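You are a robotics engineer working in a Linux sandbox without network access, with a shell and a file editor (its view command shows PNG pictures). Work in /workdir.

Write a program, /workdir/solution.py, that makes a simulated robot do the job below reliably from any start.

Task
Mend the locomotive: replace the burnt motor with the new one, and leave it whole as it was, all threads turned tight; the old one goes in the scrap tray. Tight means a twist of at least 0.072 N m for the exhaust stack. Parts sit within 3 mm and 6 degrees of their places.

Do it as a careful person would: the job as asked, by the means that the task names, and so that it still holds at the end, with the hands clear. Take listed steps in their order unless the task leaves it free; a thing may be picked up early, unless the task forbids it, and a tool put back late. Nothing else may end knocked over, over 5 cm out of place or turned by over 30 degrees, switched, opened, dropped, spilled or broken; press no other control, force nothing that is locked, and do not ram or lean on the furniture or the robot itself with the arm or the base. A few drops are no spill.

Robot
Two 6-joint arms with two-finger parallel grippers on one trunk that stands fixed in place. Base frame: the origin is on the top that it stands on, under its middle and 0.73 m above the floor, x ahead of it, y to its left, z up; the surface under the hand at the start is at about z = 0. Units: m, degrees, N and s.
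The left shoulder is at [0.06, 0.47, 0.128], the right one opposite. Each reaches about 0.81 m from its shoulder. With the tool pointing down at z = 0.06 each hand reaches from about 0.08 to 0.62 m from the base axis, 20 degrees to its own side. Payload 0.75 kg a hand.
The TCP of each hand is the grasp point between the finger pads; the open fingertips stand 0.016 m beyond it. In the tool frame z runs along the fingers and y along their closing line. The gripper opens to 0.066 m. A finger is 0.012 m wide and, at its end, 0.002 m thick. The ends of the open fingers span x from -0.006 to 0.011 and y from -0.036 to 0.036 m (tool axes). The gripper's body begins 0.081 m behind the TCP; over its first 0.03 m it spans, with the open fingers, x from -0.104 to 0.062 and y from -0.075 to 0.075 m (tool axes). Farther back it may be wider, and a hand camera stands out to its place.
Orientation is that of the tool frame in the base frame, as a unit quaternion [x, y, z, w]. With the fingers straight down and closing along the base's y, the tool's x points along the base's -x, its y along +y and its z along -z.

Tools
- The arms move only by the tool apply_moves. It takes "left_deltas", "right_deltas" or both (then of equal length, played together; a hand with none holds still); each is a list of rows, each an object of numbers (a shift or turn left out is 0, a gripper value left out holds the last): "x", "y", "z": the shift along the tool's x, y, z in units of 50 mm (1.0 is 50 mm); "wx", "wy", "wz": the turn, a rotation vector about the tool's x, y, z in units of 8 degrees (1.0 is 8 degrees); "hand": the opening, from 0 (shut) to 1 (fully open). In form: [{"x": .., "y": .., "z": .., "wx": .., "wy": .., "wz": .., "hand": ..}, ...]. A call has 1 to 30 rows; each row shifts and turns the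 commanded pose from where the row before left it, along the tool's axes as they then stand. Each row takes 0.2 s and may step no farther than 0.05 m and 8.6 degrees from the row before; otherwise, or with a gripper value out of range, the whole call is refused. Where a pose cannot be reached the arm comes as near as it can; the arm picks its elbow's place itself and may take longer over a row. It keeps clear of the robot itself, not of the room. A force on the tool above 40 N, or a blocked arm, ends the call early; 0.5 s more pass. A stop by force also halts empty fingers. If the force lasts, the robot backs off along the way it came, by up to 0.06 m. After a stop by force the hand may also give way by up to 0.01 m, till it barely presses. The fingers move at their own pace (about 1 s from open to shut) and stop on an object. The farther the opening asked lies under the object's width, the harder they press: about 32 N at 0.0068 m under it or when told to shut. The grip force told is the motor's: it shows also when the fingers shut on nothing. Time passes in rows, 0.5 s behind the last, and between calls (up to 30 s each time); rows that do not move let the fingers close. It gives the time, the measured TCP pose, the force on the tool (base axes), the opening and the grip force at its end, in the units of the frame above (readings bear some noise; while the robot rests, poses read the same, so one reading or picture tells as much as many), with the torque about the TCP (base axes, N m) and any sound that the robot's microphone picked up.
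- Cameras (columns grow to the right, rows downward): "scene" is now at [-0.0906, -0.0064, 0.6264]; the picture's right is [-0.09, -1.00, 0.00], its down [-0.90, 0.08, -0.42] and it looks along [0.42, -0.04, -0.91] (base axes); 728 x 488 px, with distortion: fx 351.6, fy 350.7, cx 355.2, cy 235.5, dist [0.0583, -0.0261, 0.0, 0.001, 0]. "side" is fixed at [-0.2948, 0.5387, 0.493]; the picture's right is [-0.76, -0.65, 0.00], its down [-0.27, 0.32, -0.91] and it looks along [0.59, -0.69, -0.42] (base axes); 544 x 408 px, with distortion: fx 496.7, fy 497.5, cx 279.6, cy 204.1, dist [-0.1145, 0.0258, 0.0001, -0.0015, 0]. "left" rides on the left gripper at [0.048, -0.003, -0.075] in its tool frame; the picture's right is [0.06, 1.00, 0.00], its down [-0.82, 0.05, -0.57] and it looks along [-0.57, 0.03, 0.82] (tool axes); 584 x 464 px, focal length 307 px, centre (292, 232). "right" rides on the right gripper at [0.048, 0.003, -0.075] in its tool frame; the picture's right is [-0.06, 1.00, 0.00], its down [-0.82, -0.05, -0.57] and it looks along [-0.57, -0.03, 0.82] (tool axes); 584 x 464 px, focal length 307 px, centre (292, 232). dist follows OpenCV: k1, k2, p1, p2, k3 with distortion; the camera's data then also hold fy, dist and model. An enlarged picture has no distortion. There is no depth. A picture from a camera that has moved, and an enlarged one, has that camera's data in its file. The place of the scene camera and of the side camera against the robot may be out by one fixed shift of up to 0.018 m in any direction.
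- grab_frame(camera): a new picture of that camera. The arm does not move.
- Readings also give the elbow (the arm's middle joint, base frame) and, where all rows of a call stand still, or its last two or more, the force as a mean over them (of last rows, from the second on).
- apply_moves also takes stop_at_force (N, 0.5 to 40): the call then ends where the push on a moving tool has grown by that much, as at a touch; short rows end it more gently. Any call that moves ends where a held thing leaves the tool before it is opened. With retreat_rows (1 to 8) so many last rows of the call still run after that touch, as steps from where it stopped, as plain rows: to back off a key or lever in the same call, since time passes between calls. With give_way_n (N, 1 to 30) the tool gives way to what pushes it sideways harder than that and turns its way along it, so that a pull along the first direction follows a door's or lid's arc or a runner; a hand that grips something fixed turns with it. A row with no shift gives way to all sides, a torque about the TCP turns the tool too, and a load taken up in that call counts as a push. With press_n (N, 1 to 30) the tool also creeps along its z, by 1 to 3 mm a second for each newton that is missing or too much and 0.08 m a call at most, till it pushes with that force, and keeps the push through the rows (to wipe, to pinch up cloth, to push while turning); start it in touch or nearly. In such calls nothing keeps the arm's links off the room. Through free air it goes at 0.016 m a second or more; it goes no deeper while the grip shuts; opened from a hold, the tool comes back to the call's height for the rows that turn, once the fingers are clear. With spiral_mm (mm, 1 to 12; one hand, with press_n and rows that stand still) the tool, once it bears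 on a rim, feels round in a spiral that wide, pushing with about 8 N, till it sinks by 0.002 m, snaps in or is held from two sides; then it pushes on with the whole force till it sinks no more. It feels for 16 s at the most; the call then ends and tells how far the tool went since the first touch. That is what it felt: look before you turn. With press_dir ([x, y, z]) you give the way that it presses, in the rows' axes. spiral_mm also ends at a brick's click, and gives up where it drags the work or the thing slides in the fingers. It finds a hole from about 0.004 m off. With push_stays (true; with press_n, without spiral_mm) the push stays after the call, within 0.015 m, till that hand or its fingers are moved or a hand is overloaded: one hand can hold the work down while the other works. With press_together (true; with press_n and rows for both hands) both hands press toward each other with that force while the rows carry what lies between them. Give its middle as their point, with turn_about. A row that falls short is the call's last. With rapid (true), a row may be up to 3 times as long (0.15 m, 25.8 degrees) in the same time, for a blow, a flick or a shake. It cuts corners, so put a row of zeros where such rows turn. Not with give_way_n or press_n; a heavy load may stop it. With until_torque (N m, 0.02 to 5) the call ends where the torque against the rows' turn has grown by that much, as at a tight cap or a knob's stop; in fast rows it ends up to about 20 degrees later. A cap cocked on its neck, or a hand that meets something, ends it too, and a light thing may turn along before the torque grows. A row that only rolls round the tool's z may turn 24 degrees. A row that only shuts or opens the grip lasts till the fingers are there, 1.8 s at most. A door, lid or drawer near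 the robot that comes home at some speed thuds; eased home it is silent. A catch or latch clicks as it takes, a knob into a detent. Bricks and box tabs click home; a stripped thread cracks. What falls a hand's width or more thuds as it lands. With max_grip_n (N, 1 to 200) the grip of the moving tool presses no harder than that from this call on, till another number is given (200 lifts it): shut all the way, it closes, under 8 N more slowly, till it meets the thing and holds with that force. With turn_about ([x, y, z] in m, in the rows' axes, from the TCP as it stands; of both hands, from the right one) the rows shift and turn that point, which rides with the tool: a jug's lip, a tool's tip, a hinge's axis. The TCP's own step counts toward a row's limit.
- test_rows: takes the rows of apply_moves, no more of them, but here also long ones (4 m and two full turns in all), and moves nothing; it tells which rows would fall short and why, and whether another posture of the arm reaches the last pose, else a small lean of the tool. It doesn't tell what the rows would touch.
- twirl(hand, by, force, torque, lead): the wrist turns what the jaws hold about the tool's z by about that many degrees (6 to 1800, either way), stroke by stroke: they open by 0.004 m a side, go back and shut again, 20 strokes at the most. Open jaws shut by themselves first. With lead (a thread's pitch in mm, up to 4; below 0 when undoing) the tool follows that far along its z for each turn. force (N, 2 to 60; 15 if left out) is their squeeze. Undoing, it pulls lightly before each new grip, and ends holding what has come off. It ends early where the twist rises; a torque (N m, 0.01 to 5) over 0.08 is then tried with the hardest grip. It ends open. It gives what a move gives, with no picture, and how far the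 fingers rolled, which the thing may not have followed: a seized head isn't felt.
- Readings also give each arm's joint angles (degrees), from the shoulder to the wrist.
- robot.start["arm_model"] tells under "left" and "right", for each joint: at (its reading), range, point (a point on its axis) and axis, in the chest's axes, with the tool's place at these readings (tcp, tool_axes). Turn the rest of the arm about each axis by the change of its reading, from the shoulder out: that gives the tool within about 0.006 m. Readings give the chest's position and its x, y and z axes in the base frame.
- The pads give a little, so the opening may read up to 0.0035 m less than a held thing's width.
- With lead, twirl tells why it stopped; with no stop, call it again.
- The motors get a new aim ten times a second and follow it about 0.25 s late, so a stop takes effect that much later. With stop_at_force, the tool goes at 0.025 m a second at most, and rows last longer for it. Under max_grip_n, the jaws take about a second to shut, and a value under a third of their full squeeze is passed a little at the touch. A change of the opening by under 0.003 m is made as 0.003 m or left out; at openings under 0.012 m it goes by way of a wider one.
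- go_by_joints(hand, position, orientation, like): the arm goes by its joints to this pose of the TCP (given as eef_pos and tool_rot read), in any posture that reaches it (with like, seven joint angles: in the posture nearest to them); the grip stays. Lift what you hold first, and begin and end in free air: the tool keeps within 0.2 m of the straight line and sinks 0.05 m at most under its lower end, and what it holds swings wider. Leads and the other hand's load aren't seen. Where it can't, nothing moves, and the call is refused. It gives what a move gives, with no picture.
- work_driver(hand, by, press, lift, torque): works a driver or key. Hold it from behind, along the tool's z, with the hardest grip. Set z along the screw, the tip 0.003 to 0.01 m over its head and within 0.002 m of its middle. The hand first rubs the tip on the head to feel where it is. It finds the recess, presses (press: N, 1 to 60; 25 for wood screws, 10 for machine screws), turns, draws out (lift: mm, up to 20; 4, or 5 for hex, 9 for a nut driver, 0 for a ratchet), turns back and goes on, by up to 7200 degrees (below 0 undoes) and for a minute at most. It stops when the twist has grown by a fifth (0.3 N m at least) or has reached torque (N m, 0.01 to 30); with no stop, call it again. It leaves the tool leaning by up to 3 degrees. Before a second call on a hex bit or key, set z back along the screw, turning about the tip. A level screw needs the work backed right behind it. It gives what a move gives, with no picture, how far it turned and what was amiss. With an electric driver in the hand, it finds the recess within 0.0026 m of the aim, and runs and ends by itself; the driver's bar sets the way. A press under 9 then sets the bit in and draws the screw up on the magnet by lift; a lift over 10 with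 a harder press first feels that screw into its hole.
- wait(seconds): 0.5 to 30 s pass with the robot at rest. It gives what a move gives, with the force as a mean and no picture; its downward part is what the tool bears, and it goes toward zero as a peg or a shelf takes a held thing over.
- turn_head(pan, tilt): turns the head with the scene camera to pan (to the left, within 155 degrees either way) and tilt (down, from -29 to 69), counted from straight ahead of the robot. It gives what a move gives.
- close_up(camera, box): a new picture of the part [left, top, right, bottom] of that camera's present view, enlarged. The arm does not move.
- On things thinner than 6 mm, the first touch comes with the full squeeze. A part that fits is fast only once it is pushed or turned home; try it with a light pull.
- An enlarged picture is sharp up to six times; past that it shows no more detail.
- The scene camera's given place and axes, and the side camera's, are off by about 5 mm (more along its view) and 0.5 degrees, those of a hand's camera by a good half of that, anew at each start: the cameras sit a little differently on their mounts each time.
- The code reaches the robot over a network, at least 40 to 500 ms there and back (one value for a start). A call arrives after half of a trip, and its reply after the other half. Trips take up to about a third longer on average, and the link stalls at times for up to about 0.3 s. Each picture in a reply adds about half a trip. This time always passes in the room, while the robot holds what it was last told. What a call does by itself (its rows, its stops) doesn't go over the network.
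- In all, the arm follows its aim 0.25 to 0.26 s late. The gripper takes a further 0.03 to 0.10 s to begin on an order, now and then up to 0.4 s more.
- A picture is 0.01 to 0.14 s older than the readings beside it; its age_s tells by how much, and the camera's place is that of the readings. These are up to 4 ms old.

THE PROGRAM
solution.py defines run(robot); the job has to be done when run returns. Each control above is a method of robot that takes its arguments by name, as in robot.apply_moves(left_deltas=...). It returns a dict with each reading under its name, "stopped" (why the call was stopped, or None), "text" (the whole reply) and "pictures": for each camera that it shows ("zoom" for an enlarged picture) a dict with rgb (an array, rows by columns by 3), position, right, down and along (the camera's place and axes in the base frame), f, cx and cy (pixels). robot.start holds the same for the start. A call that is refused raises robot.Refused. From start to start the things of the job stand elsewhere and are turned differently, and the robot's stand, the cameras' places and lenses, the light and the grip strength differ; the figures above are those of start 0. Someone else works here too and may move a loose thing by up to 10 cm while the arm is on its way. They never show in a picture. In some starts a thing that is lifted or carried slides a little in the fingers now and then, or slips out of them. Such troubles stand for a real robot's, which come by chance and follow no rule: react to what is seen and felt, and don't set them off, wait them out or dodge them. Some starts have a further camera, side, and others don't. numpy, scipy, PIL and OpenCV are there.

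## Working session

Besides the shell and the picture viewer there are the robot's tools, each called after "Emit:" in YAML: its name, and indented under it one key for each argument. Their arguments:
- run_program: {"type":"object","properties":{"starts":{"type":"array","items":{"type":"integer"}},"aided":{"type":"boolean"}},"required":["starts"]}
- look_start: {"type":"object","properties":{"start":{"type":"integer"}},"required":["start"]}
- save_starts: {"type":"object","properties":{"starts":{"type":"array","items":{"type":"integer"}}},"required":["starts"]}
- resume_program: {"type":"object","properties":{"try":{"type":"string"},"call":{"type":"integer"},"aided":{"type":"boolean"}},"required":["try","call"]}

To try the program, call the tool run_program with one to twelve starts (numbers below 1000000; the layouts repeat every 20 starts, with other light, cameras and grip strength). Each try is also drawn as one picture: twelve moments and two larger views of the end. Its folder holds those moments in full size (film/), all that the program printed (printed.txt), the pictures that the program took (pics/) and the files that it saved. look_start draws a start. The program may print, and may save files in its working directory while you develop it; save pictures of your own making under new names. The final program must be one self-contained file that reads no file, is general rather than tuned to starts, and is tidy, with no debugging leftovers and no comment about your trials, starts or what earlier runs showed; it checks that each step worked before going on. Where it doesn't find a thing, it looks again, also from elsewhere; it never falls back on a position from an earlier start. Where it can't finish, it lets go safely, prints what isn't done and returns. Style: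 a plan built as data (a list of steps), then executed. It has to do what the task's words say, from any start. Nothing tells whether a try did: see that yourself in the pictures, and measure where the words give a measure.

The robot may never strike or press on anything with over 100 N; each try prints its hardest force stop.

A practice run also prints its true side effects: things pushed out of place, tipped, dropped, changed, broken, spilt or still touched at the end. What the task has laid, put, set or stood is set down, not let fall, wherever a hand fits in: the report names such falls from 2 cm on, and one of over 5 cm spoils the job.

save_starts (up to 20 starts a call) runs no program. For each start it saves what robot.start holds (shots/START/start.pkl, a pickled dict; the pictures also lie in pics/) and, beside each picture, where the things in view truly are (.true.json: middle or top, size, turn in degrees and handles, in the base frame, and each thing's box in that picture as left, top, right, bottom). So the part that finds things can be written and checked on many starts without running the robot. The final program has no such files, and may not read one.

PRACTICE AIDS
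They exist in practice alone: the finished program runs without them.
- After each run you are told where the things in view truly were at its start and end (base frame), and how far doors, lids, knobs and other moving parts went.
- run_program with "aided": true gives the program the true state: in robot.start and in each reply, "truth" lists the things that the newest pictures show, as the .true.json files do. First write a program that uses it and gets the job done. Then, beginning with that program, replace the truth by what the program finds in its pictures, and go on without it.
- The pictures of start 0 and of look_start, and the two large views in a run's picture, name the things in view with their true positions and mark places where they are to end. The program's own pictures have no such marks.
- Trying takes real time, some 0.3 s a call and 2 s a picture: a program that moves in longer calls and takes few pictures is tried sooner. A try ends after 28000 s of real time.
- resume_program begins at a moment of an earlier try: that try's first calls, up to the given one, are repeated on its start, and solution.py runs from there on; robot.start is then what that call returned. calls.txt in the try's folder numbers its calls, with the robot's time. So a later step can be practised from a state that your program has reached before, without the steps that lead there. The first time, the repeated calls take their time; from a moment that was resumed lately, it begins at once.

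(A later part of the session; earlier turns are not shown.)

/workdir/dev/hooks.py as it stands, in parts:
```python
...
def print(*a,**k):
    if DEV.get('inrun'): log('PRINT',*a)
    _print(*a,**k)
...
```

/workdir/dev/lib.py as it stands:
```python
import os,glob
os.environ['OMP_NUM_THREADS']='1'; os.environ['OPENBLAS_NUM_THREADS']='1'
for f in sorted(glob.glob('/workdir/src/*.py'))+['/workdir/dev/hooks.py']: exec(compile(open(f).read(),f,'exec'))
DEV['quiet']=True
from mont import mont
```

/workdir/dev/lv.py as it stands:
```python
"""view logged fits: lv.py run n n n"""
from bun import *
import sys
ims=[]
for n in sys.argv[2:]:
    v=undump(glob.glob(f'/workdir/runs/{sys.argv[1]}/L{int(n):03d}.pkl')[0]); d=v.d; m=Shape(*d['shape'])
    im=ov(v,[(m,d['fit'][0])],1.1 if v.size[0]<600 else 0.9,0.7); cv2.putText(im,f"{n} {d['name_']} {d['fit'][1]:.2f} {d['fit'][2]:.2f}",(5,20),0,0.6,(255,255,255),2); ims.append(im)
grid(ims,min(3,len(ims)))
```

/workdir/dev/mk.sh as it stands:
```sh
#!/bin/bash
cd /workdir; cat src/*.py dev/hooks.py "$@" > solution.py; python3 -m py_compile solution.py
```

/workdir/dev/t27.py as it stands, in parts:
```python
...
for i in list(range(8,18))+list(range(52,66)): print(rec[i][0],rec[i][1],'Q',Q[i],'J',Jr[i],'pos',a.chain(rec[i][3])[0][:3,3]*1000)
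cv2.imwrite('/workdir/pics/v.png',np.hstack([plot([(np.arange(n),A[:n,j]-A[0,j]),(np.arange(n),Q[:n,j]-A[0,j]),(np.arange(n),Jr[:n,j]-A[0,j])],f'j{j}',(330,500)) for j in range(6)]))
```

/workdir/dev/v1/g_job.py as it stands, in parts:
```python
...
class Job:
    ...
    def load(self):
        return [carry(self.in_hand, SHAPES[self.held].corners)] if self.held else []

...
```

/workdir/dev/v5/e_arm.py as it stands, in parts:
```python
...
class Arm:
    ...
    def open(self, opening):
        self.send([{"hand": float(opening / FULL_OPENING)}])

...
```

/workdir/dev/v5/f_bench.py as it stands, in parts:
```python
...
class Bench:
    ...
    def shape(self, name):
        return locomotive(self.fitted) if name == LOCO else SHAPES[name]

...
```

```bash
cd /workdir; ls runs/037_start102 runs/037_start102/film | head -40; cat runs/037_start102/printed.txt; head -c 1500 runs/037_start102/calls.txt; ls runs/037_start102/pics | tail -5; cmp solution.py <(cat src/*.py) && echo same
```

```text
runs/037_start102:
calls.txt
film
film.png
pics
printed.txt
solution.py

runs/037_start102/film:
00_0s.png
01_36s.png
02_76s.png
03_119s.png
04_181s.png
05_252s.png
06_358s.png
07_495s.png
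08_686s.png
09_802s.png
10_940s.png
11_1098s.png
Trying to press the motor clip home: the motor clip does not go into its seat.
The locomotive is mended.
1 2.5 s apply_moves
2 4.8 s apply_moves
3 5.0 s grab_frame
4 9.9 s grab_frame
5 10.2 s close_up
6 16.9 s grab_frame
7 21.2 s apply_moves
8 21.4 s close_up
9 24.4 s apply_moves
10 24.6 s close_up
11 30.1 s apply_moves
12 30.3 s close_up
13 35.7 s apply_moves
14 35.9 s close_up
15 41.2 s apply_moves
16 41.4 s close_up
17 46.9 s apply_moves
18 47.1 s close_up
19 55.0 s apply_moves
20 56.1 s apply_moves
21 56.3 s close_up
22 60.1 s apply_moves
23 61.0 s apply_moves
24 61.9 s apply_moves
25 63.6 s apply_moves
26 65.9 s apply_moves
27 68.2 s apply_moves
28 68.4 s grab_frame
29 76.4 s apply_moves
30 77.9 s apply_moves
31 79.4 s apply_moves
32 80.9 s apply_moves
33 82.4 s apply_moves
34 83.9 s apply_moves
35 85.4 s apply_moves
36 86.9 s apply_moves
37 87.8 s apply_moves
38 89.3 s apply_moves
39 91.9 s apply_moves
40 98.8 s apply_moves
41 99.8 s apply_moves
42 100.0 s grab_frame
43 104.9 s apply_moves
44 105.1 s close_up
45 108.2 s apply_moves
46 108.4 s close_up
47 112.7 s apply_moves
48 112.9 s close_up
49 118.6 s apply_moves
50 118.8 s close_up
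51 124.6 s apply_moves
52 124.8 s close_up
53 130.7 s apply_moves
54 130.9 s close_up
55 135.4 s apply_moves
56 135.6 s close_up
57 139.3 s apply_moves
58 139.5 s close_up
59 143.8 s apply_moves
60 144.7 s apply_moves
61 145.7 s apply_moves
62 146.6 s apply_moves
63 149.5 s apply_moves
64 150.8 s apply_moves
65 154.7 s apply_moves
66 155.8 s apply_moves
67 159.7 s apply_moves
68 161.2 s apply_moves
69 165.2 s apply_moves
70 166.3 s apply_mov519_zoom.png
521_zoom.json
521_zoom.png
561_zoom.json
561_zoom.png
same
```

View /workdir/runs/037_start102/film.png

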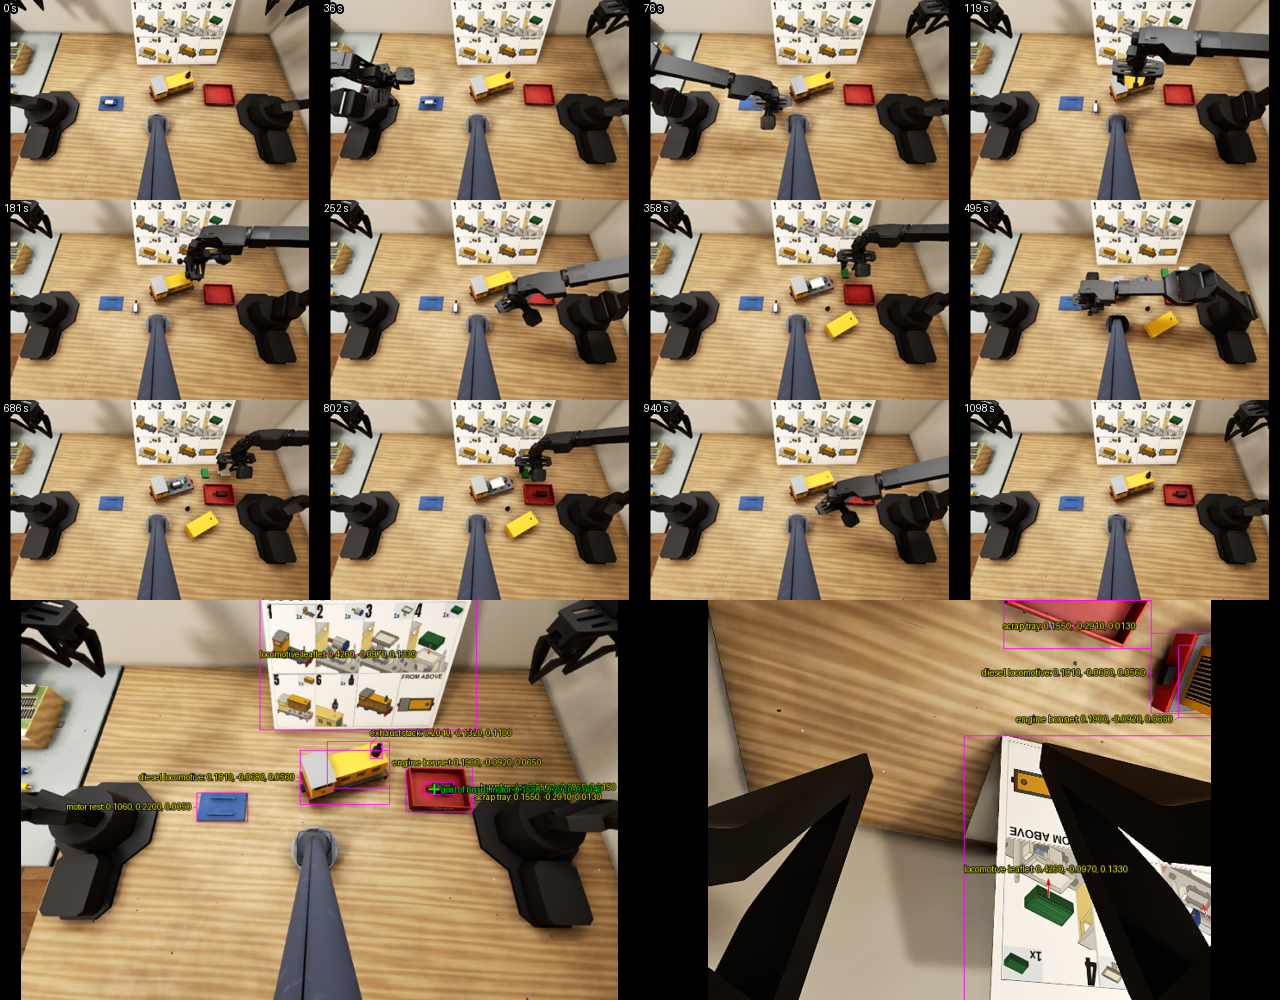

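```bash
cd /workdir/dev; cat > meas.py <<'E'
"""stdin rows: start  loco x y yaw | motor x y z yaw | bonnet x y z yaw | stack x y z | burnt x y z | tray x y yaw (mm)"""
import sys,numpy as np
for l in sys.stdin:
    if not l.strip(): continue
    s,*p=[np.array(x.split(),float) for x in l.split('|')]
    L,M,B,S,O,T=p; a=np.radians(L[2]); R=np.array([[np.cos(a),np.sin(a)],[-np.sin(a),np.cos(a)]])
    e=lambda P,x,z: np.linalg.norm(np.r_[R@(P[:2]-L[:2])-[x,0],P[2]-z])
    b=np.radians(T[2]); o=np.array([[np.cos(b),np.sin(b)],[-np.sin(b),np.cos(b)]])@(O[:2]-T[:2])
    print(int(s[0]),f'motor {e(M,14.7,49):.1f}mm {M[3]-L[2]:+.0f}deg  bonnet {e(B,26,65):.1f}mm {B[3]-L[2]:+.0f}deg  stack {e(S,68,110):.1f}mm  burnt in tray at {o.round()} z {O[2]}')
E
python3 meas.py <<'E'
101|162 -58 -85|164 -72 49 -86|164 -84 65 -85|168 -125 110|254 -300 15|254 -305 -88
102|181 -68 -71|187 -82 49 -71|190 -92 65 -71|204 -132 110|156 -295 15|155 -291 -91
103|247 -39 -116|240 -52 49 -116|235 -63 65 -116|217 -101 110|359 -284 15|362 -283 -84
104|244 -88 -43|254 -98 49 -43|263 -105 65 -43|294 -134 110|288 -320 15|289 -313 -64
106|224 -57 -76|227 -71 49 -76|231 -82 65 -76|241 -123 110|327 -325 15|327 -330 -109
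108|211 -12 -11|225 -15 49 -11|237 -16 65 -11|278 -25 110|210 -336 15|212 -336 -83
109|190 -89 -99|186 -103 49 -99|185 -115 65 -99|179 -156 110|272 -329 15|274 -328 -113
111|332 -21 -104|327 -35 49 -104|326 -46 65 -104|315 -87 110|249 -313 15|249 -312 -97
120|218 -35 -67|223 -49 49 -67|229 -60 65 -67|245 -98 110|258 -272 15|258 -271 -107
125|158 -76 -80|160 -91 49 -79|162 -102 65 -80|170 -143 110|182 -323 15|185 -319 -62
133|404 -97 -58|411 -110 49 -58|418 -119 65 -58|440 -155 110|315 -350 15|320 -348 -115
137|326 -80 -21|339 -85 49 -20|349 -89 65 -21|389 -105 110|352 -349 15|356 -355 -83
E
python3 - <<'E'
import cv2,glob,numpy as np
ims=[]
for d in sorted(glob.glob('/workdir/runs/037_start*')):
    im=cv2.imread(sorted(glob.glob(d+'/film/*'))[-1]); h,w=im.shape[:2]
    im=cv2.resize(im[int(.1*h):int(.72*h),int(.25*w):int(.9*w)],(440,282),interpolation=cv2.INTER_AREA); cv2.putText(im,d.split('start')[1],(5,20),0,0.7,(255,255,255),2); ims.append(im)
cv2.imwrite('/workdir/pics/v.png',np.vstack([np.hstack(ims[i:i+3]) for i in range(0,12,3)]))
E
ls ../runs/037_start108/pics | grep png | tr '\n' ' '; echo;  ls ../runs/037_start102/pics | grep png | tr '\n' ' '
```

```text
101 motor 1.0mm -1deg  bonnet 0.3mm +0deg  stack 0.7mm  burnt in tray at [-5.  0.] z 15.0
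102 motor 1.2mm +0deg  bonnet 0.8mm +0deg  stack 0.9mm  burnt in tray at [4. 1.] z 15.0
103 motor 0.6mm +0deg  bonnet 0.9mm +0deg  stack 0.9mm  burnt in tray at [ 1. -3.] z 15.0
104 motor 0.8mm +0deg  bonnet 0.7mm +0deg  stack 0.5mm  burnt in tray at [ 6. -4.] z 15.0
106 motor 0.6mm +0deg  bonnet 0.7mm +0deg  stack 0.5mm  burnt in tray at [-5. -2.] z 15.0
108 motor 0.5mm +0deg  bonnet 1.1mm +0deg  stack 0.3mm  burnt in tray at [-0. -2.] z 15.0
109 motor 1.8mm +0deg  bonnet 1.0mm +0deg  stack 0.4mm  burnt in tray at [ 2. -1.] z 15.0
111 motor 1.5mm +0deg  bonnet 0.4mm +0deg  stack 0.5mm  burnt in tray at [1. 0.] z 15.0
120 motor 0.9mm +0deg  bonnet 1.4mm +0deg  stack 0.6mm  burnt in tray at [1. 0.] z 15.0
125 motor 0.8mm +1deg  bonnet 0.6mm +0deg  stack 0.2mm  burnt in tray at [ 2. -5.] z 15.0
133 motor 1.0mm +0deg  bonnet 0.2mm +0deg  stack 0.3mm  burnt in tray at [ 4. -4.] z 15.0
137 motor 0.8mm +1deg  bonnet 1.3mm +0deg  stack 0.8mm  burnt in tray at [-6. -3.] z 15.0
000_left.png 000_right.png 000_scene.png 000_side.png 004_scene.png 005_scene.png 006_zoom.png 007_left.png 010_zoom.png 013_zoom.png 016_zoom.png 019_zoom.png 021_zoom.png 025_zoom.png 027_zoom.png 034_left.png 054_right.png 057_zoom.png 060_zoom.png 062_zoom.png 065_zoom.png 067_zoom.png 070_zoom.png 072_zoom.png 121_zoom.png 123_right.png 141_zoom.png 144_right.png 149_right.png 167_zoom.png 169_zoom.png 178_right.png 197_zoom.png 199_right.png 203_right.png 206_right.png 221_zoom.png 224_zoom.png 226_right.png 233_right.png 237_right.png 246_zoom.png 252_zoom.png 254_zoom.png 256_zoom.png 258_zoom.png 263_right.png 266_right.png 278_zoom.png 280_zoom.png 283_zoom.png 290_right.png 292_right.png 294_right.png 310_right.png 315_zoom.png 318_zoom.png 320_zoom.png 328_right.png 331_right.png 334_right.png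 350_right.png 352_right.png 370_right.png 379_zoom.png 382_zoom.png 384_zoom.png 389_right.png 391_right.png 393_right.png 405_right.png 410_zoom.png 412_zoom.png 414_zoom.png 421_right.png 424_zoom.png 429_right.png 433_right.png 449_right.png 455_zoom.png 457_zoom.png 459_zoom.png 464_right.png 466_right.png 468_right.png 479_right.png 484_zoom.png 486_zoom.png 533_zoom.png 
000_left.png 000_right.png 000_scene.png 000_side.png 003_scene.png 004_scene.png 005_zoom.png 006_left.png 009_zoom.png 012_zoom.png 015_zoom.png 018_zoom.png 021_zoom.png 024_zoom.png 028_zoom.png 037_left.png 055_right.png 058_zoom.png 060_zoom.png 063_zoom.png 065_zoom.png 068_zoom.png 071_zoom.png 073_zoom.png 076_zoom.png 123_zoom.png 125_right.png 140_zoom.png 142_right.png 150_right.png 166_zoom.png 168_zoom.png 176_right.png 194_zoom.png 196_right.png 204_right.png 206_right.png 224_zoom.png 226_zoom.png 228_right.png 236_right.png 238_right.png 252_zoom.png 255_zoom.png 257_zoom.png 268_right.png 271_right.png 274_right.png 288_right.png 294_zoom.png 296_zoom.png 298_zoom.png 306_right.png 310_right.png 312_right.png 324_right.png 326_right.png 341_right.png 343_right.png 356_right.png 375_zoom.png 377_zoom.png 379_zoom.png 382_zoom.png 387_right.png 390_right.png 392_right.png 403_right.png 412_zoom.png 414_zoom.png 416_zoom.png 424_right.png 427_right.png 429_right.png 436_right.png 442_zoom.png 444_zoom.png 446_zoom.png 454_right.png 456_zoom.png 459_right.png 466_right.png 481_right.png 486_zoom.png 488_zoom.png 490_zoom.png 499_right.png 501_right.png 503_right.png 514_right.png 519_zoom.png 521_zoom.png 561_zoom.png 
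```

View /workdir/pics/v.png

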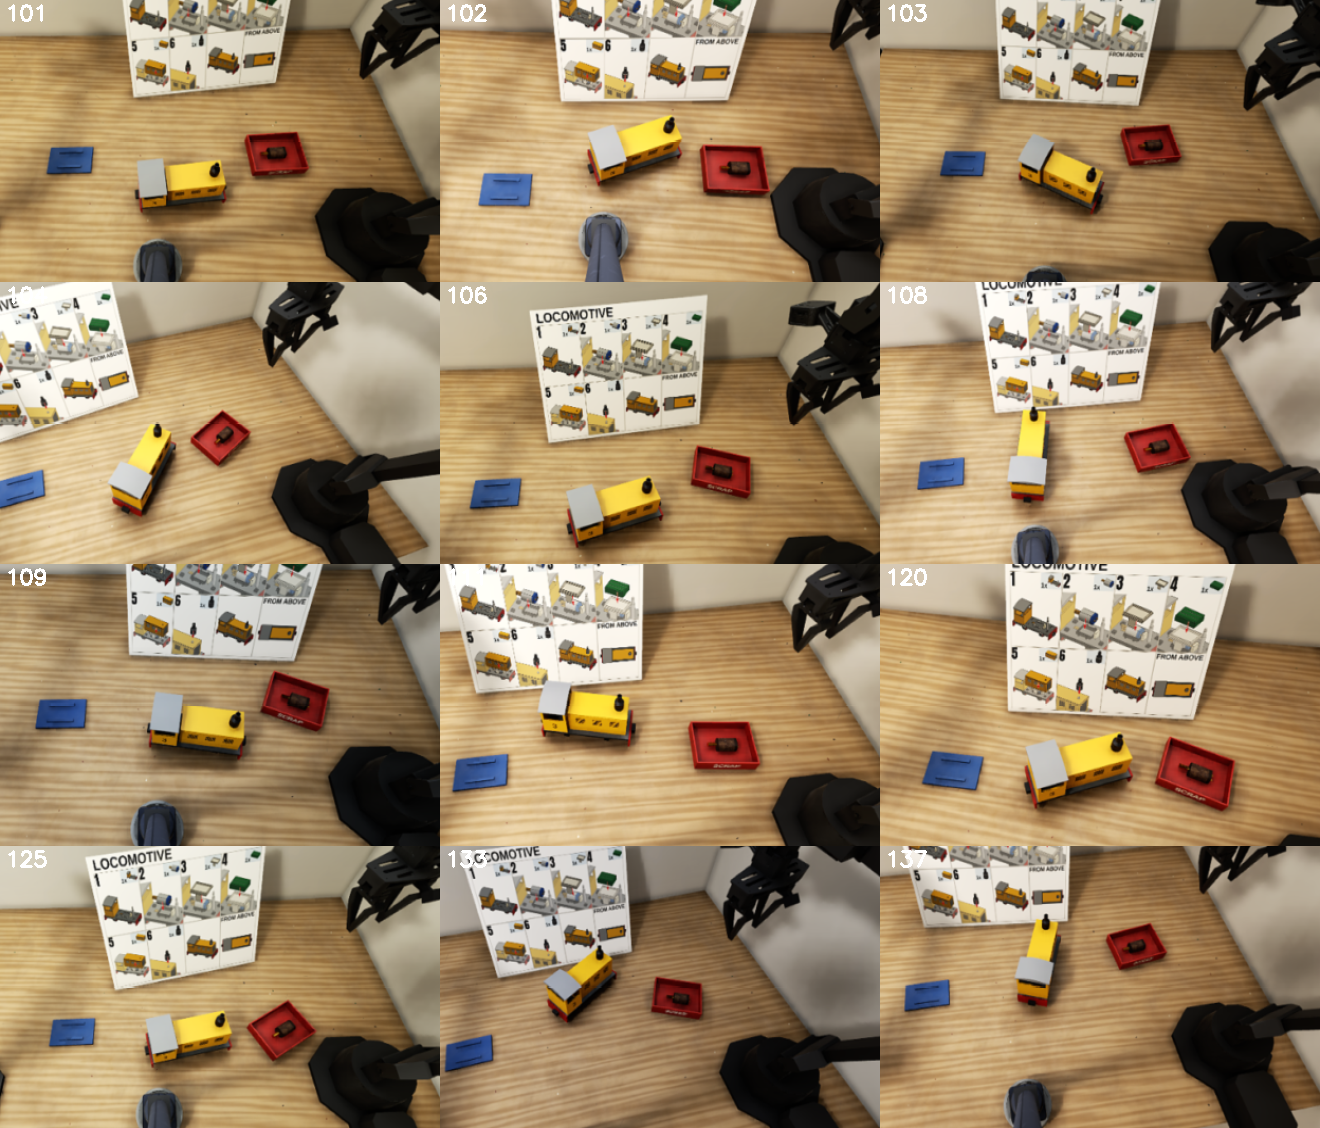

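```bash
cd /workdir/dev; python3 - <<'E'
import cv2,glob,numpy as np
ims=[]
for s,ns in ((102,(306,310,312,324,326,341,343,356)),(108,(221,226,233,237,246,252,254,256,258,263,266,278))):
    for n in ns:
        f=glob.glob(f'/workdir/runs/037_start{s}/pics/{n:03d}_*.png')[0]
        im=cv2.resize(cv2.imread(f),(365,290),interpolation=cv2.INTER_AREA); im=((im/255.)**0.75*255).astype(np.uint8); cv2.putText(im,f'{s}:{n}',(5,20),0,0.6,(255,255,255),2); ims.append(im)
cv2.imwrite('/workdir/pics/v.png',np.vstack([np.hstack(ims[i:i+4]) for i in range(0,20,4)]))
E
```

```text
(no output)
```

View /workdir/pics/v.png

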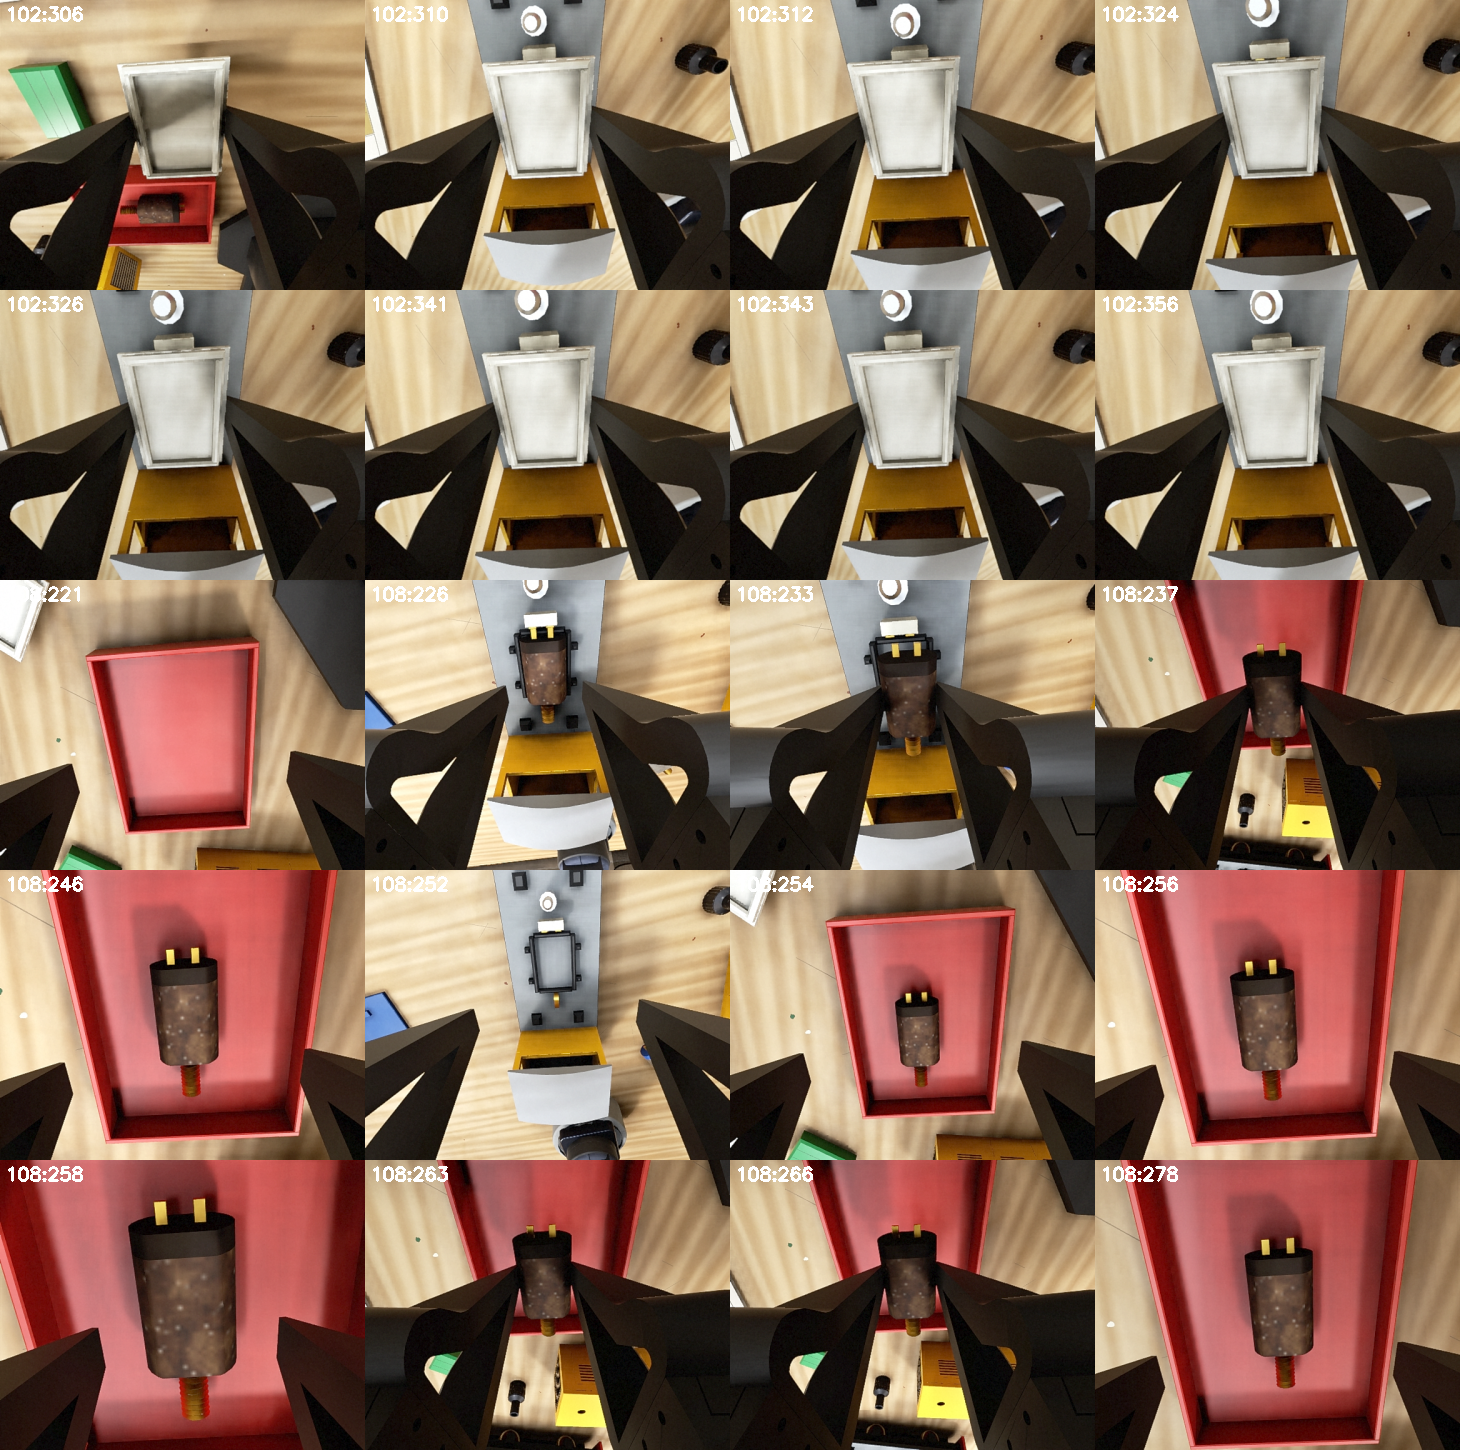

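```bash
cd /workdir; cp solution.py dev/final_037.py; dev/mk.sh; wc -l solution.py
```

```text
2115 solution.py
```

Emit:
run_program:
  starts: [102,108,111,120]
  aided: true

```text
start 102: the program ran to its end; ended at 1052 s after 496 calls; force stops 0; side effects: none; picture: runs/038_start102/film.png
truly, at the start (base frame, m): diesel locomotive middle [0.181, -0.067, 0.056], turned -70.0 degrees; new motor middle [0.106, 0.227, 0.017], turned -90.0 degrees; engine bonnet middle [0.19, -0.091, 0.065], turned -70.0 degrees; exhaust stack middle [0.204, -0.131, 0.11], turned -70.0 degrees; scrap tray top [0.155, -0.291, 0.004], turned -91.0 degrees; scrap tray middle [0.155, -0.291, 0.013], turned -91.0 degrees; locomotive leaflet middle [0.426, -0.097, 0.133], turned -89.0 degrees
truly, at the end (base frame, m): diesel locomotive middle [0.182, -0.069, 0.056], turned -71.0 degrees; new motor middle [0.186, -0.083, 0.049], turned -72.0 degrees; engine bonnet middle [0.191, -0.094, 0.065], turned -72.0 degrees; exhaust stack middle [0.204, -0.134, 0.11], turned 90.0 degrees; burnt motor middle [0.156, -0.294, 0.015], turned -90.0 degrees; scrap tray top [0.155, -0.291, 0.004], turned -91.0 degrees; scrap tray middle [0.155, -0.291, 0.013], turned -91.0 degrees; motor rest middle [0.106, 0.22, 0.005], turned -90.0 degrees; locomotive leaflet middle [0.426, -0.097, 0.133], turned -89.0 degrees
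Trying to fit the new motor: the new motor has slid in the fingers.
DONE

start 108: the program ran to its end; ended at 910 s after 449 calls; force stops 0; side effects: none; picture: runs/038_start108/film.png
truly, at the start (base frame, m): diesel locomotive middle [0.21, -0.009, 0.056], turned -11.0 degrees; new motor middle [0.206, 0.227, 0.017], turned -90.0 degrees; engine bonnet middle [0.235, -0.014, 0.065], turned -11.0 degrees; exhaust stack middle [0.276, -0.023, 0.11], turned -11.0 degrees; scrap tray top [0.212, -0.336, 0.004], turned -83.0 degrees; locomotive leaflet middle [0.459, -0.131, 0.133], turned -91.0 degrees; scrap tray middle [0.212, -0.336, 0.013], turned -83.0 degrees; motor rest middle [0.206, 0.22, 0.005], turned -90.0 degrees
truly, at the end (base frame, m): diesel locomotive middle [0.212, -0.011, 0.056], turned -11.0 degrees; new motor middle [0.226, -0.014, 0.049], turned -11.0 degrees; engine bonnet middle [0.237, -0.017, 0.065], turned -11.0 degrees; exhaust stack middle [0.278, -0.025, 0.11], turned -150.0 degrees; burnt motor middle [0.204, -0.341, 0.015], turned -83.0 degrees; scrap tray top [0.212, -0.336, 0.004], turned -83.0 degrees; scrap tray middle [0.212, -0.336, 0.013], turned -83.0 degrees; motor rest middle [0.206, 0.22, 0.005], turned -90.0 degrees; locomotive leaflet middle [0.459, -0.131, 0.133], turned -91.0 degrees
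DONE

start 111: the program ran to its end; ended at 899 s after 448 calls; force stops 0; side effects: none; picture: runs/038_start111/film.png
truly, at the start (base frame, m): diesel locomotive middle [0.331, -0.019, 0.056], turned -104.0 degrees; new motor middle [0.256, 0.227, 0.017], turned -90.0 degrees; engine bonnet middle [0.325, -0.044, 0.065], turned -104.0 degrees; exhaust stack middle [0.315, -0.085, 0.11], turned -104.0 degrees; scrap tray top [0.249, -0.312, 0.004], turned -97.0 degrees; locomotive leaflet middle [0.557, 0.036, 0.133], turned -91.0 degrees; scrap tray middle [0.249, -0.312, 0.013], turned -97.0 degrees; motor rest middle [0.256, 0.22, 0.005], turned -90.0 degrees
truly, at the end (base frame, m): diesel locomotive middle [0.333, -0.022, 0.056], turned -106.0 degrees; new motor middle [0.329, -0.036, 0.049], turned -106.0 degrees; engine bonnet middle [0.326, -0.047, 0.065], turned -106.0 degrees; exhaust stack middle [0.314, -0.087, 0.11], turned 46.0 degrees; burnt motor middle [0.246, -0.31, 0.015], turned -98.0 degrees; scrap tray top [0.249, -0.312, 0.004], turned -97.0 degrees; scrap tray middle [0.249, -0.312, 0.013], turned -97.0 degrees; motor rest middle [0.256, 0.22, 0.005], turned -90.0 degrees
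DONE

start 120: the program ran to its end; ended at 876 s after 424 calls; force stops 0; side effects: none; picture: runs/038_start120/film.png
truly, at the start (base frame, m): diesel locomotive middle [0.217, -0.034, 0.056], turned -66.0 degrees; new motor middle [0.206, 0.227, 0.017], turned -90.0 degrees; engine bonnet middle [0.228, -0.058, 0.065], turned -66.0 degrees; exhaust stack middle [0.245, -0.096, 0.11], turned -66.0 degrees; scrap tray top [0.258, -0.271, 0.004], turned -107.0 degrees; locomotive leaflet middle [0.469, -0.071, 0.133], turned -86.0 degrees; scrap tray middle [0.258, -0.271, 0.013], turned -107.0 degrees; motor rest middle [0.206, 0.22, 0.005], turned -90.0 degrees
truly, at the end (base frame, m): diesel locomotive middle [0.221, -0.036, 0.056], turned -67.0 degrees; new motor middle [0.226, -0.05, 0.049], turned -67.0 degrees; engine bonnet middle [0.231, -0.06, 0.065], turned -67.0 degrees; exhaust stack middle [0.247, -0.099, 0.11], turned 114.0 degrees; burnt motor middle [0.258, -0.27, 0.015], turned -108.0 degrees; scrap tray top [0.258, -0.27, 0.004], turned -107.0 degrees; scrap tray middle [0.258, -0.27, 0.013], turned -107.0 degrees; motor rest middle [0.206, 0.22, 0.005], turned -90.0 degrees; locomotive leaflet middle [0.469, -0.071, 0.133], turned -86.0 degrees
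DONE
```

```bash
cd /workdir; sed -n '/STEP 7/,/STEP 9/p' runs/038_start102/log.txt | grep -v "choose" | cut -c1-170 | tail -62; echo; sed -n '/STEP 6/,/STEP 7/p' runs/038_start108/log.txt | cut -c1-170
```

```text
[257]   park right
[257]   spot [ 380. -440.    0.    0.    0.  -60.]
[267]    lower None 33.3/1 32.4/2 30.1/3 28.0/2 26.3/3 26.1/9 25.8/13
[267]   release right
[270]   find right locomotive
[273]    L062 l locomot s=0.82 c=0.83 v=8.4 d=[-0.4 -1.  -0.2 -0.1  0.1  0.2] T[182 -67  56]y-70t0
[273]   find right new motor
[276]    L063 l motor s=0.92 c=0.43 v=4.8 d=[-1.   0.3  0.4 -0.1  0.6  0. ] T[ 365 -429   11]y-60t0
[276]   reach_for right new motor
[278]    L064 l motor s=0.90 c=0.45 v=4.7 d=[ 0.1  0.6 -0.4  0.1  0.6 -0. ] T[ 365 -429   11]y-60t0
[281]    settle 2 [-0.8  0.  -1.5  0.2 -0.5  0.4]
[282]    shut 0.027 18.1
[283]   lift right
[285]    L065 l motor s=0.95 c=0.56 v=4.3 d=[ 0.8  0.1 -0.   0.   0.1 -0.1] T[ 366 -428   49]y-61t1
[285]    L066 l motor s=0.95 c=0.56 v=4.3 d=[ 0.8  0.1 -0.   0.   0.1 -0.1] T[ 366 -428   49]y-61t1
[285]   offer right
[288]    L067 l motor s=0.94 c=0.68 v=4.3 d=[ 0.2 -0.   0.5  0.  -0.1  0. ] T[189 -83  73]y-71t1
[288]    L068 l motor s=0.94 c=0.68 v=4.3 d=[ 0.3 -0.   0.5  0.  -0.1  0. ] T[189 -83  73]y-71t1
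[288]    L069 l locomot s=0.81 c=0.72 v=2.7 d=[ 0.4  1.1  0.1 -0.1 -0.1 -0.1] T[182 -67  56]y-70t0
[290]    L070 l motor s=0.95 c=0.69 v=4.3 d=[-0.   0.  -0.1  0.   0.   0. ] T[190 -81  58]y-71t1
[290]    L071 l motor s=0.95 c=0.69 v=4.3 d=[-0.1  0.  -0.1  0.   0.1  0. ] T[190 -81  58]y-71t1
[290]    L072 l locomot s=0.74 c=0.56 v=3.0 d=[-0.   0.4  0.2 -0.1 -0.1  0. ] T[182 -67  56]y-70t0
[292]    settle 2 [-0.6  0.4  0.6  0.6  0.3 -0.1]
[301]    lower None 71.7/-0 71.5/2 69.9/3 69.7/4 68.6/6 65.6/4 65.2/7 65.2/10
[302]    L073 l motor s=0.94 c=0.65 v=3.8 d=[-0.1 -0.   0.4  0.   1.2  0. ] T[186 -82  49]y-70t0
[302]    L074 l motor s=0.93 c=0.65 v=3.8 d=[-0.1 -0.   0.4  0.   1.2  0. ] T[186 -82  49]y-70t0
[302]    over_seat 0.6 [ 0.7 -1.2  0.5  0.2 -0.  -0. ]
[302]   release right
[305]   confirm right new motor
[307]    L075 l locomot s=0.80 c=0.84 v=6.6 d=[-0.5 -1.3 -0.  -0.1  0.1 -0. ] T[182 -67  56]y-70t0
[307]    L076 l motor s=0.95 c=0.79 v=4.3 d=[ 0.3 -0.8  0.7  0.   0.1  0.1] T[186 -82  49]y-70t0
[307]    L077 l motor s=0.95 c=0.79 v=4.3 d=[ 0.6 -0.8  1.5  0.1 -0.2  0.1] T[186 -82  49]y-70t0
[307] === STEP 8 press the motor clip home sim 660.6 real 840 pics 54
[307]   find right motor clip
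[309]    L078 l clip s=0.78 c=0.99 v=13.1 d=[-1.   1.4  0.4  0.1  0.4  0.1] T[ 275 -374   15]y-60t0
[309]   reach_for right motor clip
[311]    L079 l clip s=0.79 c=0.96 v=13.0 d=[ 0.4 -0.5 -0.4  0.   0.4 -0.1] T[ 275 -374   15]y-60t0
[315]    settle 3 [ 0.4 -0.5 -1.   0.4 -0.4  0.1]
[316]    shut 0.0441 32.9
[317]   lift right
[319]    L080 l clip s=0.86 c=0.90 v=12.3 d=[-0.3  0.1  0.3 -0.2  0.1  0. ] T[ 281 -371   50]y-60t1
[319]    L081 l clip s=0.86 c=0.90 v=12.4 d=[-0.3  0.1  0.3 -0.2  0.1  0. ] T[ 281 -371   50]y-60t1
[319]   offer right
[322]    L082 l clip s=0.88 c=0.99 v=12.4 d=[-0.  -0.   0.  -0.   0.1  0. ] T[189 -91  80]y-70t1
[322]    L083 l clip s=0.88 c=0.99 v=12.4 d=[-0.  -0.  -0.  -0.   0.1  0. ] T[189 -91  80]y-70t1
[322]    L084 l locomot s=0.86 c=0.70 v=2.7 d=[ 0.2  0.8 -0.2 -0.1 -0.  -0.1] T[182 -67  56]y-70t0
[324]    L085 l clip s=0.87 c=0.99 v=12.3 d=[-0. -0.  0. -0.  0.  0.] T[192 -87  64]y-71t1
[324]    L086 l clip s=0.87 c=0.99 v=12.4 d=[-0. -0.  0. -0.  0.  0.] T[192 -87  64]y-71t1
[324]    L087 l locomot s=0.83 c=0.67 v=2.1 d=[ 0.5  0.   0.3 -0.2 -0.  -0. ] T[182 -67  56]y-70t0
[330]    settle 6 [-0.3  0.2  2.   0.4  0.3 -0.1]
[339]    lower None 77.0/2 76.7/5 74.3/4 73.2/4 72.3/4 72.2/6 72.0/8 71.8/14
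[340]    L088 l clip s=0.88 c=0.98 v=12.4 d=[-0.1  0.  -0.   0.1  0.1 -0. ] T[189 -89  54]y-70t1
[340]    L089 l clip s=0.88 c=0.98 v=12.4 d=[-0.1  0.  -0.   0.1  0.1 -0. ] T[189 -89  54]y-70t1
[340]    over_seat 1.3 [ 0.4 -0.3  0.7  0.3 -0.9  0.1]
[344] TEXT apply_moves ['heard: snap']
[344]    press True 71.7/13 71.6/17 71.6/17 70.9/19
[344]   release right
[347]   confirm right motor clip
[349]    L090 l locomot s=0.86 c=0.78 v=4.9 d=[-0.4 -0.5 -0.2  0.1  0.1 -0. ] T[182 -68  56]y-71t0
[349]    L091 l clip s=0.66 c=1.00 v=13.2 d=[ 0.2 -0.   0.4  0.  -0.1  0.4] T[189 -88  53]y-70t0
[349]    L092 l clip s=0.72 c=1.00 v=13.3 d=[-1.3 -0.  -0.   0.2  4.2  0.2] T[189 -88  53]y-70t0
[349] === STEP 9 fit the battery pack sim 740.7 real 965 pics 61

[185] === STEP 6 put the burnt motor in the scrap tray sim 399.7 real 494 pics 32
[185]   find right scrap tray
[187]    L041 l tray s=0.57 c=0.66 v=7.6 d=[-3.6  2.7  3.4 -0.4 -0.7  0.7] T[ 212 -336   13]y-83t0
[187]   choose burnt motor right w 28 pt [ 2. -0. 14.] tool down [0. 0. 1.] part down [ 0. -0. -1.] rest [-0. -0. -1.] usual
[187]   find right locomotive
[189]    L042 l locomot s=0.85 c=0.84 v=9.0 d=[-0.3 -0.1  0.1  0.1  0.2  0.3] T[211 -10  56]y-11t0
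[189]   choose burnt motor right w 28 pt [ 2. -0. 14.] tool down [0. 0. 1.] part down [ 0. -0. -1.] rest [-0. -0. -1.] usual
[189]   reach_for right burnt motor
[191]    L043 l locomot s=0.84 c=0.78 v=7.5 d=[ 0.3  0.2 -0.2 -0.   0.2 -0.1] T[211 -10  56]y-11t0
[193]    settle 1 [ 0.3 -0.8 -0.2 -0.1  0.  -0.1]
[194]    shut 0.027 20.5
[195]   lift right
[197]    L044 l motor s=0.85 c=0.96 v=4.4 d=[ 0.1  0.1  0.4  0.  -0.  -0.2] T[227 -12  70]y-11t1
[197]    L045 l motor s=0.85 c=0.96 v=4.4 d=[ 0.1  0.1  0.5  0.  -0.  -0.2] T[227 -12  70]y-11t1
[200]    L046 l tray s=0.43 c=0.82 v=2.3 d=[ 1.6  1.6  0.1  0.  -0.1 -0. ] T[ 212 -336   13]y-83t0
[200]    L047 l tray s=0.47 c=0.86 v=2.2 d=[ 4.1  0.9 -1.9 -0.1 -0.  -0. ] T[ 212 -336   13]y-83t0
[210]    lower None 39.2/-1 37.0/-0 35.7/1 33.0/0 32.1/1 30.7/3 29.8/8 29.7/12
[210]   release right
[213]   find right burnt motor
[215]    L048 l motor s=0.83 c=0.87 v=4.7 d=[-0.4 -0.2 -0.2  0.7  1.2  0.1] T[ 204 -341   15]y-83t0
[215] === STEP 7 fit the new motor sim 460.5 real 568 pics 38
```

```bash
cd /workdir; grep -h " tray s=" runs/036*/log.txt runs/038*/log.txt | awk '{print $3,$5,$6,$7}' | sort -k3 | awk '{printf "%s | ", $0} END {print ""}' | fold -w 200; cd dev; cat > t54.py <<'E'
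from bun import *
import json
def pic(f):
    d=json.load(open(f[:-4]+'.json')); d['rgb']=cv2.imread(f)[:,:,::-1].copy(); return d
d=pic(glob.glob('/workdir/runs/037_start102/pics/324_*.png')[0]); print({k:v for k,v in d.items() if k!='rgb'})
E
python3 t54.py; python3 lv.py 038_start108 41 46 47
```

```text
l s=0.57 c=0.66 v=7.6 | l s=0.64 c=0.67 v=7.6 | l s=0.54 c=0.68 v=7.7 | l s=0.60 c=0.70 v=7.7 | l s=0.53 c=0.71 v=2.4 | l s=0.67 c=0.71 v=7.6 | l s=0.63 c=0.73 v=7.7 | l s=0.61 c=0.74 v=2.3 | l s=0.67
 c=0.75 v=7.9 | l s=0.61 c=0.76 v=7.6 | l s=0.58 c=0.77 v=2.3 | l s=0.57 c=0.78 v=2.3 | l s=0.65 c=0.78 v=7.6 | l s=0.55 c=0.80 v=2.3 | l s=0.50 c=0.81 v=2.4 | l s=0.51 c=0.81 v=2.4 | l s=0.43 c=0.82 
v=2.3 | l s=0.47 c=0.82 v=2.3 | l s=0.50 c=0.82 v=2.3 | l s=0.65 c=0.82 v=7.6 | l s=0.57 c=0.83 v=2.2 | l s=0.62 c=0.83 v=7.6 | l s=0.55 c=0.83 v=7.7 | s s=0.66 c=0.83 v=7.8 | s s=0.80 c=0.83 v=8.0 | 
s s=0.80 c=0.83 v=8.0 | l s=0.52 c=0.84 v=2.1 | l s=0.49 c=0.84 v=2.3 | s s=0.81 c=0.84 v=8.1 | l s=0.63 c=0.85 v=7.7 | s s=0.84 c=0.85 v=7.8 | l s=0.47 c=0.86 v=2.2 | l s=0.54 c=0.86 v=2.4 | l s=0.58
 c=0.86 v=2.4 | l s=0.58 c=0.86 v=2.4 | l s=0.44 c=0.86 v=2.9 | s s=0.70 c=0.86 v=7.5 | l s=0.53 c=0.86 v=7.6 | s s=0.80 c=0.86 v=8.1 | l s=0.48 c=0.87 v=2.3 | l s=0.49 c=0.87 v=2.3 | s s=0.67 c=0.87 
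v=8.0 | s s=0.72 c=0.87 v=8.0 | l s=0.52 c=0.88 v=2.3 | l s=0.58 c=0.88 v=7.7 | s s=0.70 c=0.88 v=7.7 | l s=0.57 c=0.89 v=2.2 | l s=0.48 c=0.89 v=2.3 | l s=0.53 c=0.89 v=2.3 | s s=0.78 c=0.89 v=8.2 | 
l s=0.62 c=0.90 v=2.1 | l s=0.47 c=0.90 v=2.2 | l s=0.50 c=0.90 v=2.3 | l s=0.59 c=0.90 v=7.7 | s s=0.70 c=0.90 v=7.7 | s s=0.77 c=0.90 v=7.9 | s s=0.81 c=0.90 v=8.2 | l s=0.56 c=0.91 v=2.2 | l s=0.47
 c=0.91 v=2.3 | s s=0.68 c=0.91 v=7.7 | s s=0.65 c=0.92 v=7.9 | l s=0.54 c=0.93 v=2.1 | l s=0.60 c=0.94 v=2.1 | l s=0.61 c=0.94 v=2.1 | 
{'position': [0.2141, -0.1364, 0.1513], 'right': [-0.9337, -0.3523, 0.0636], 'down': [-0.2603, 0.7902, 0.5549], 'along': [-0.2457, 0.5016, -0.8295], 'f': 307.0, 'cx': 292.0, 'cy': 232.0, 'age_s': 0.048}
```

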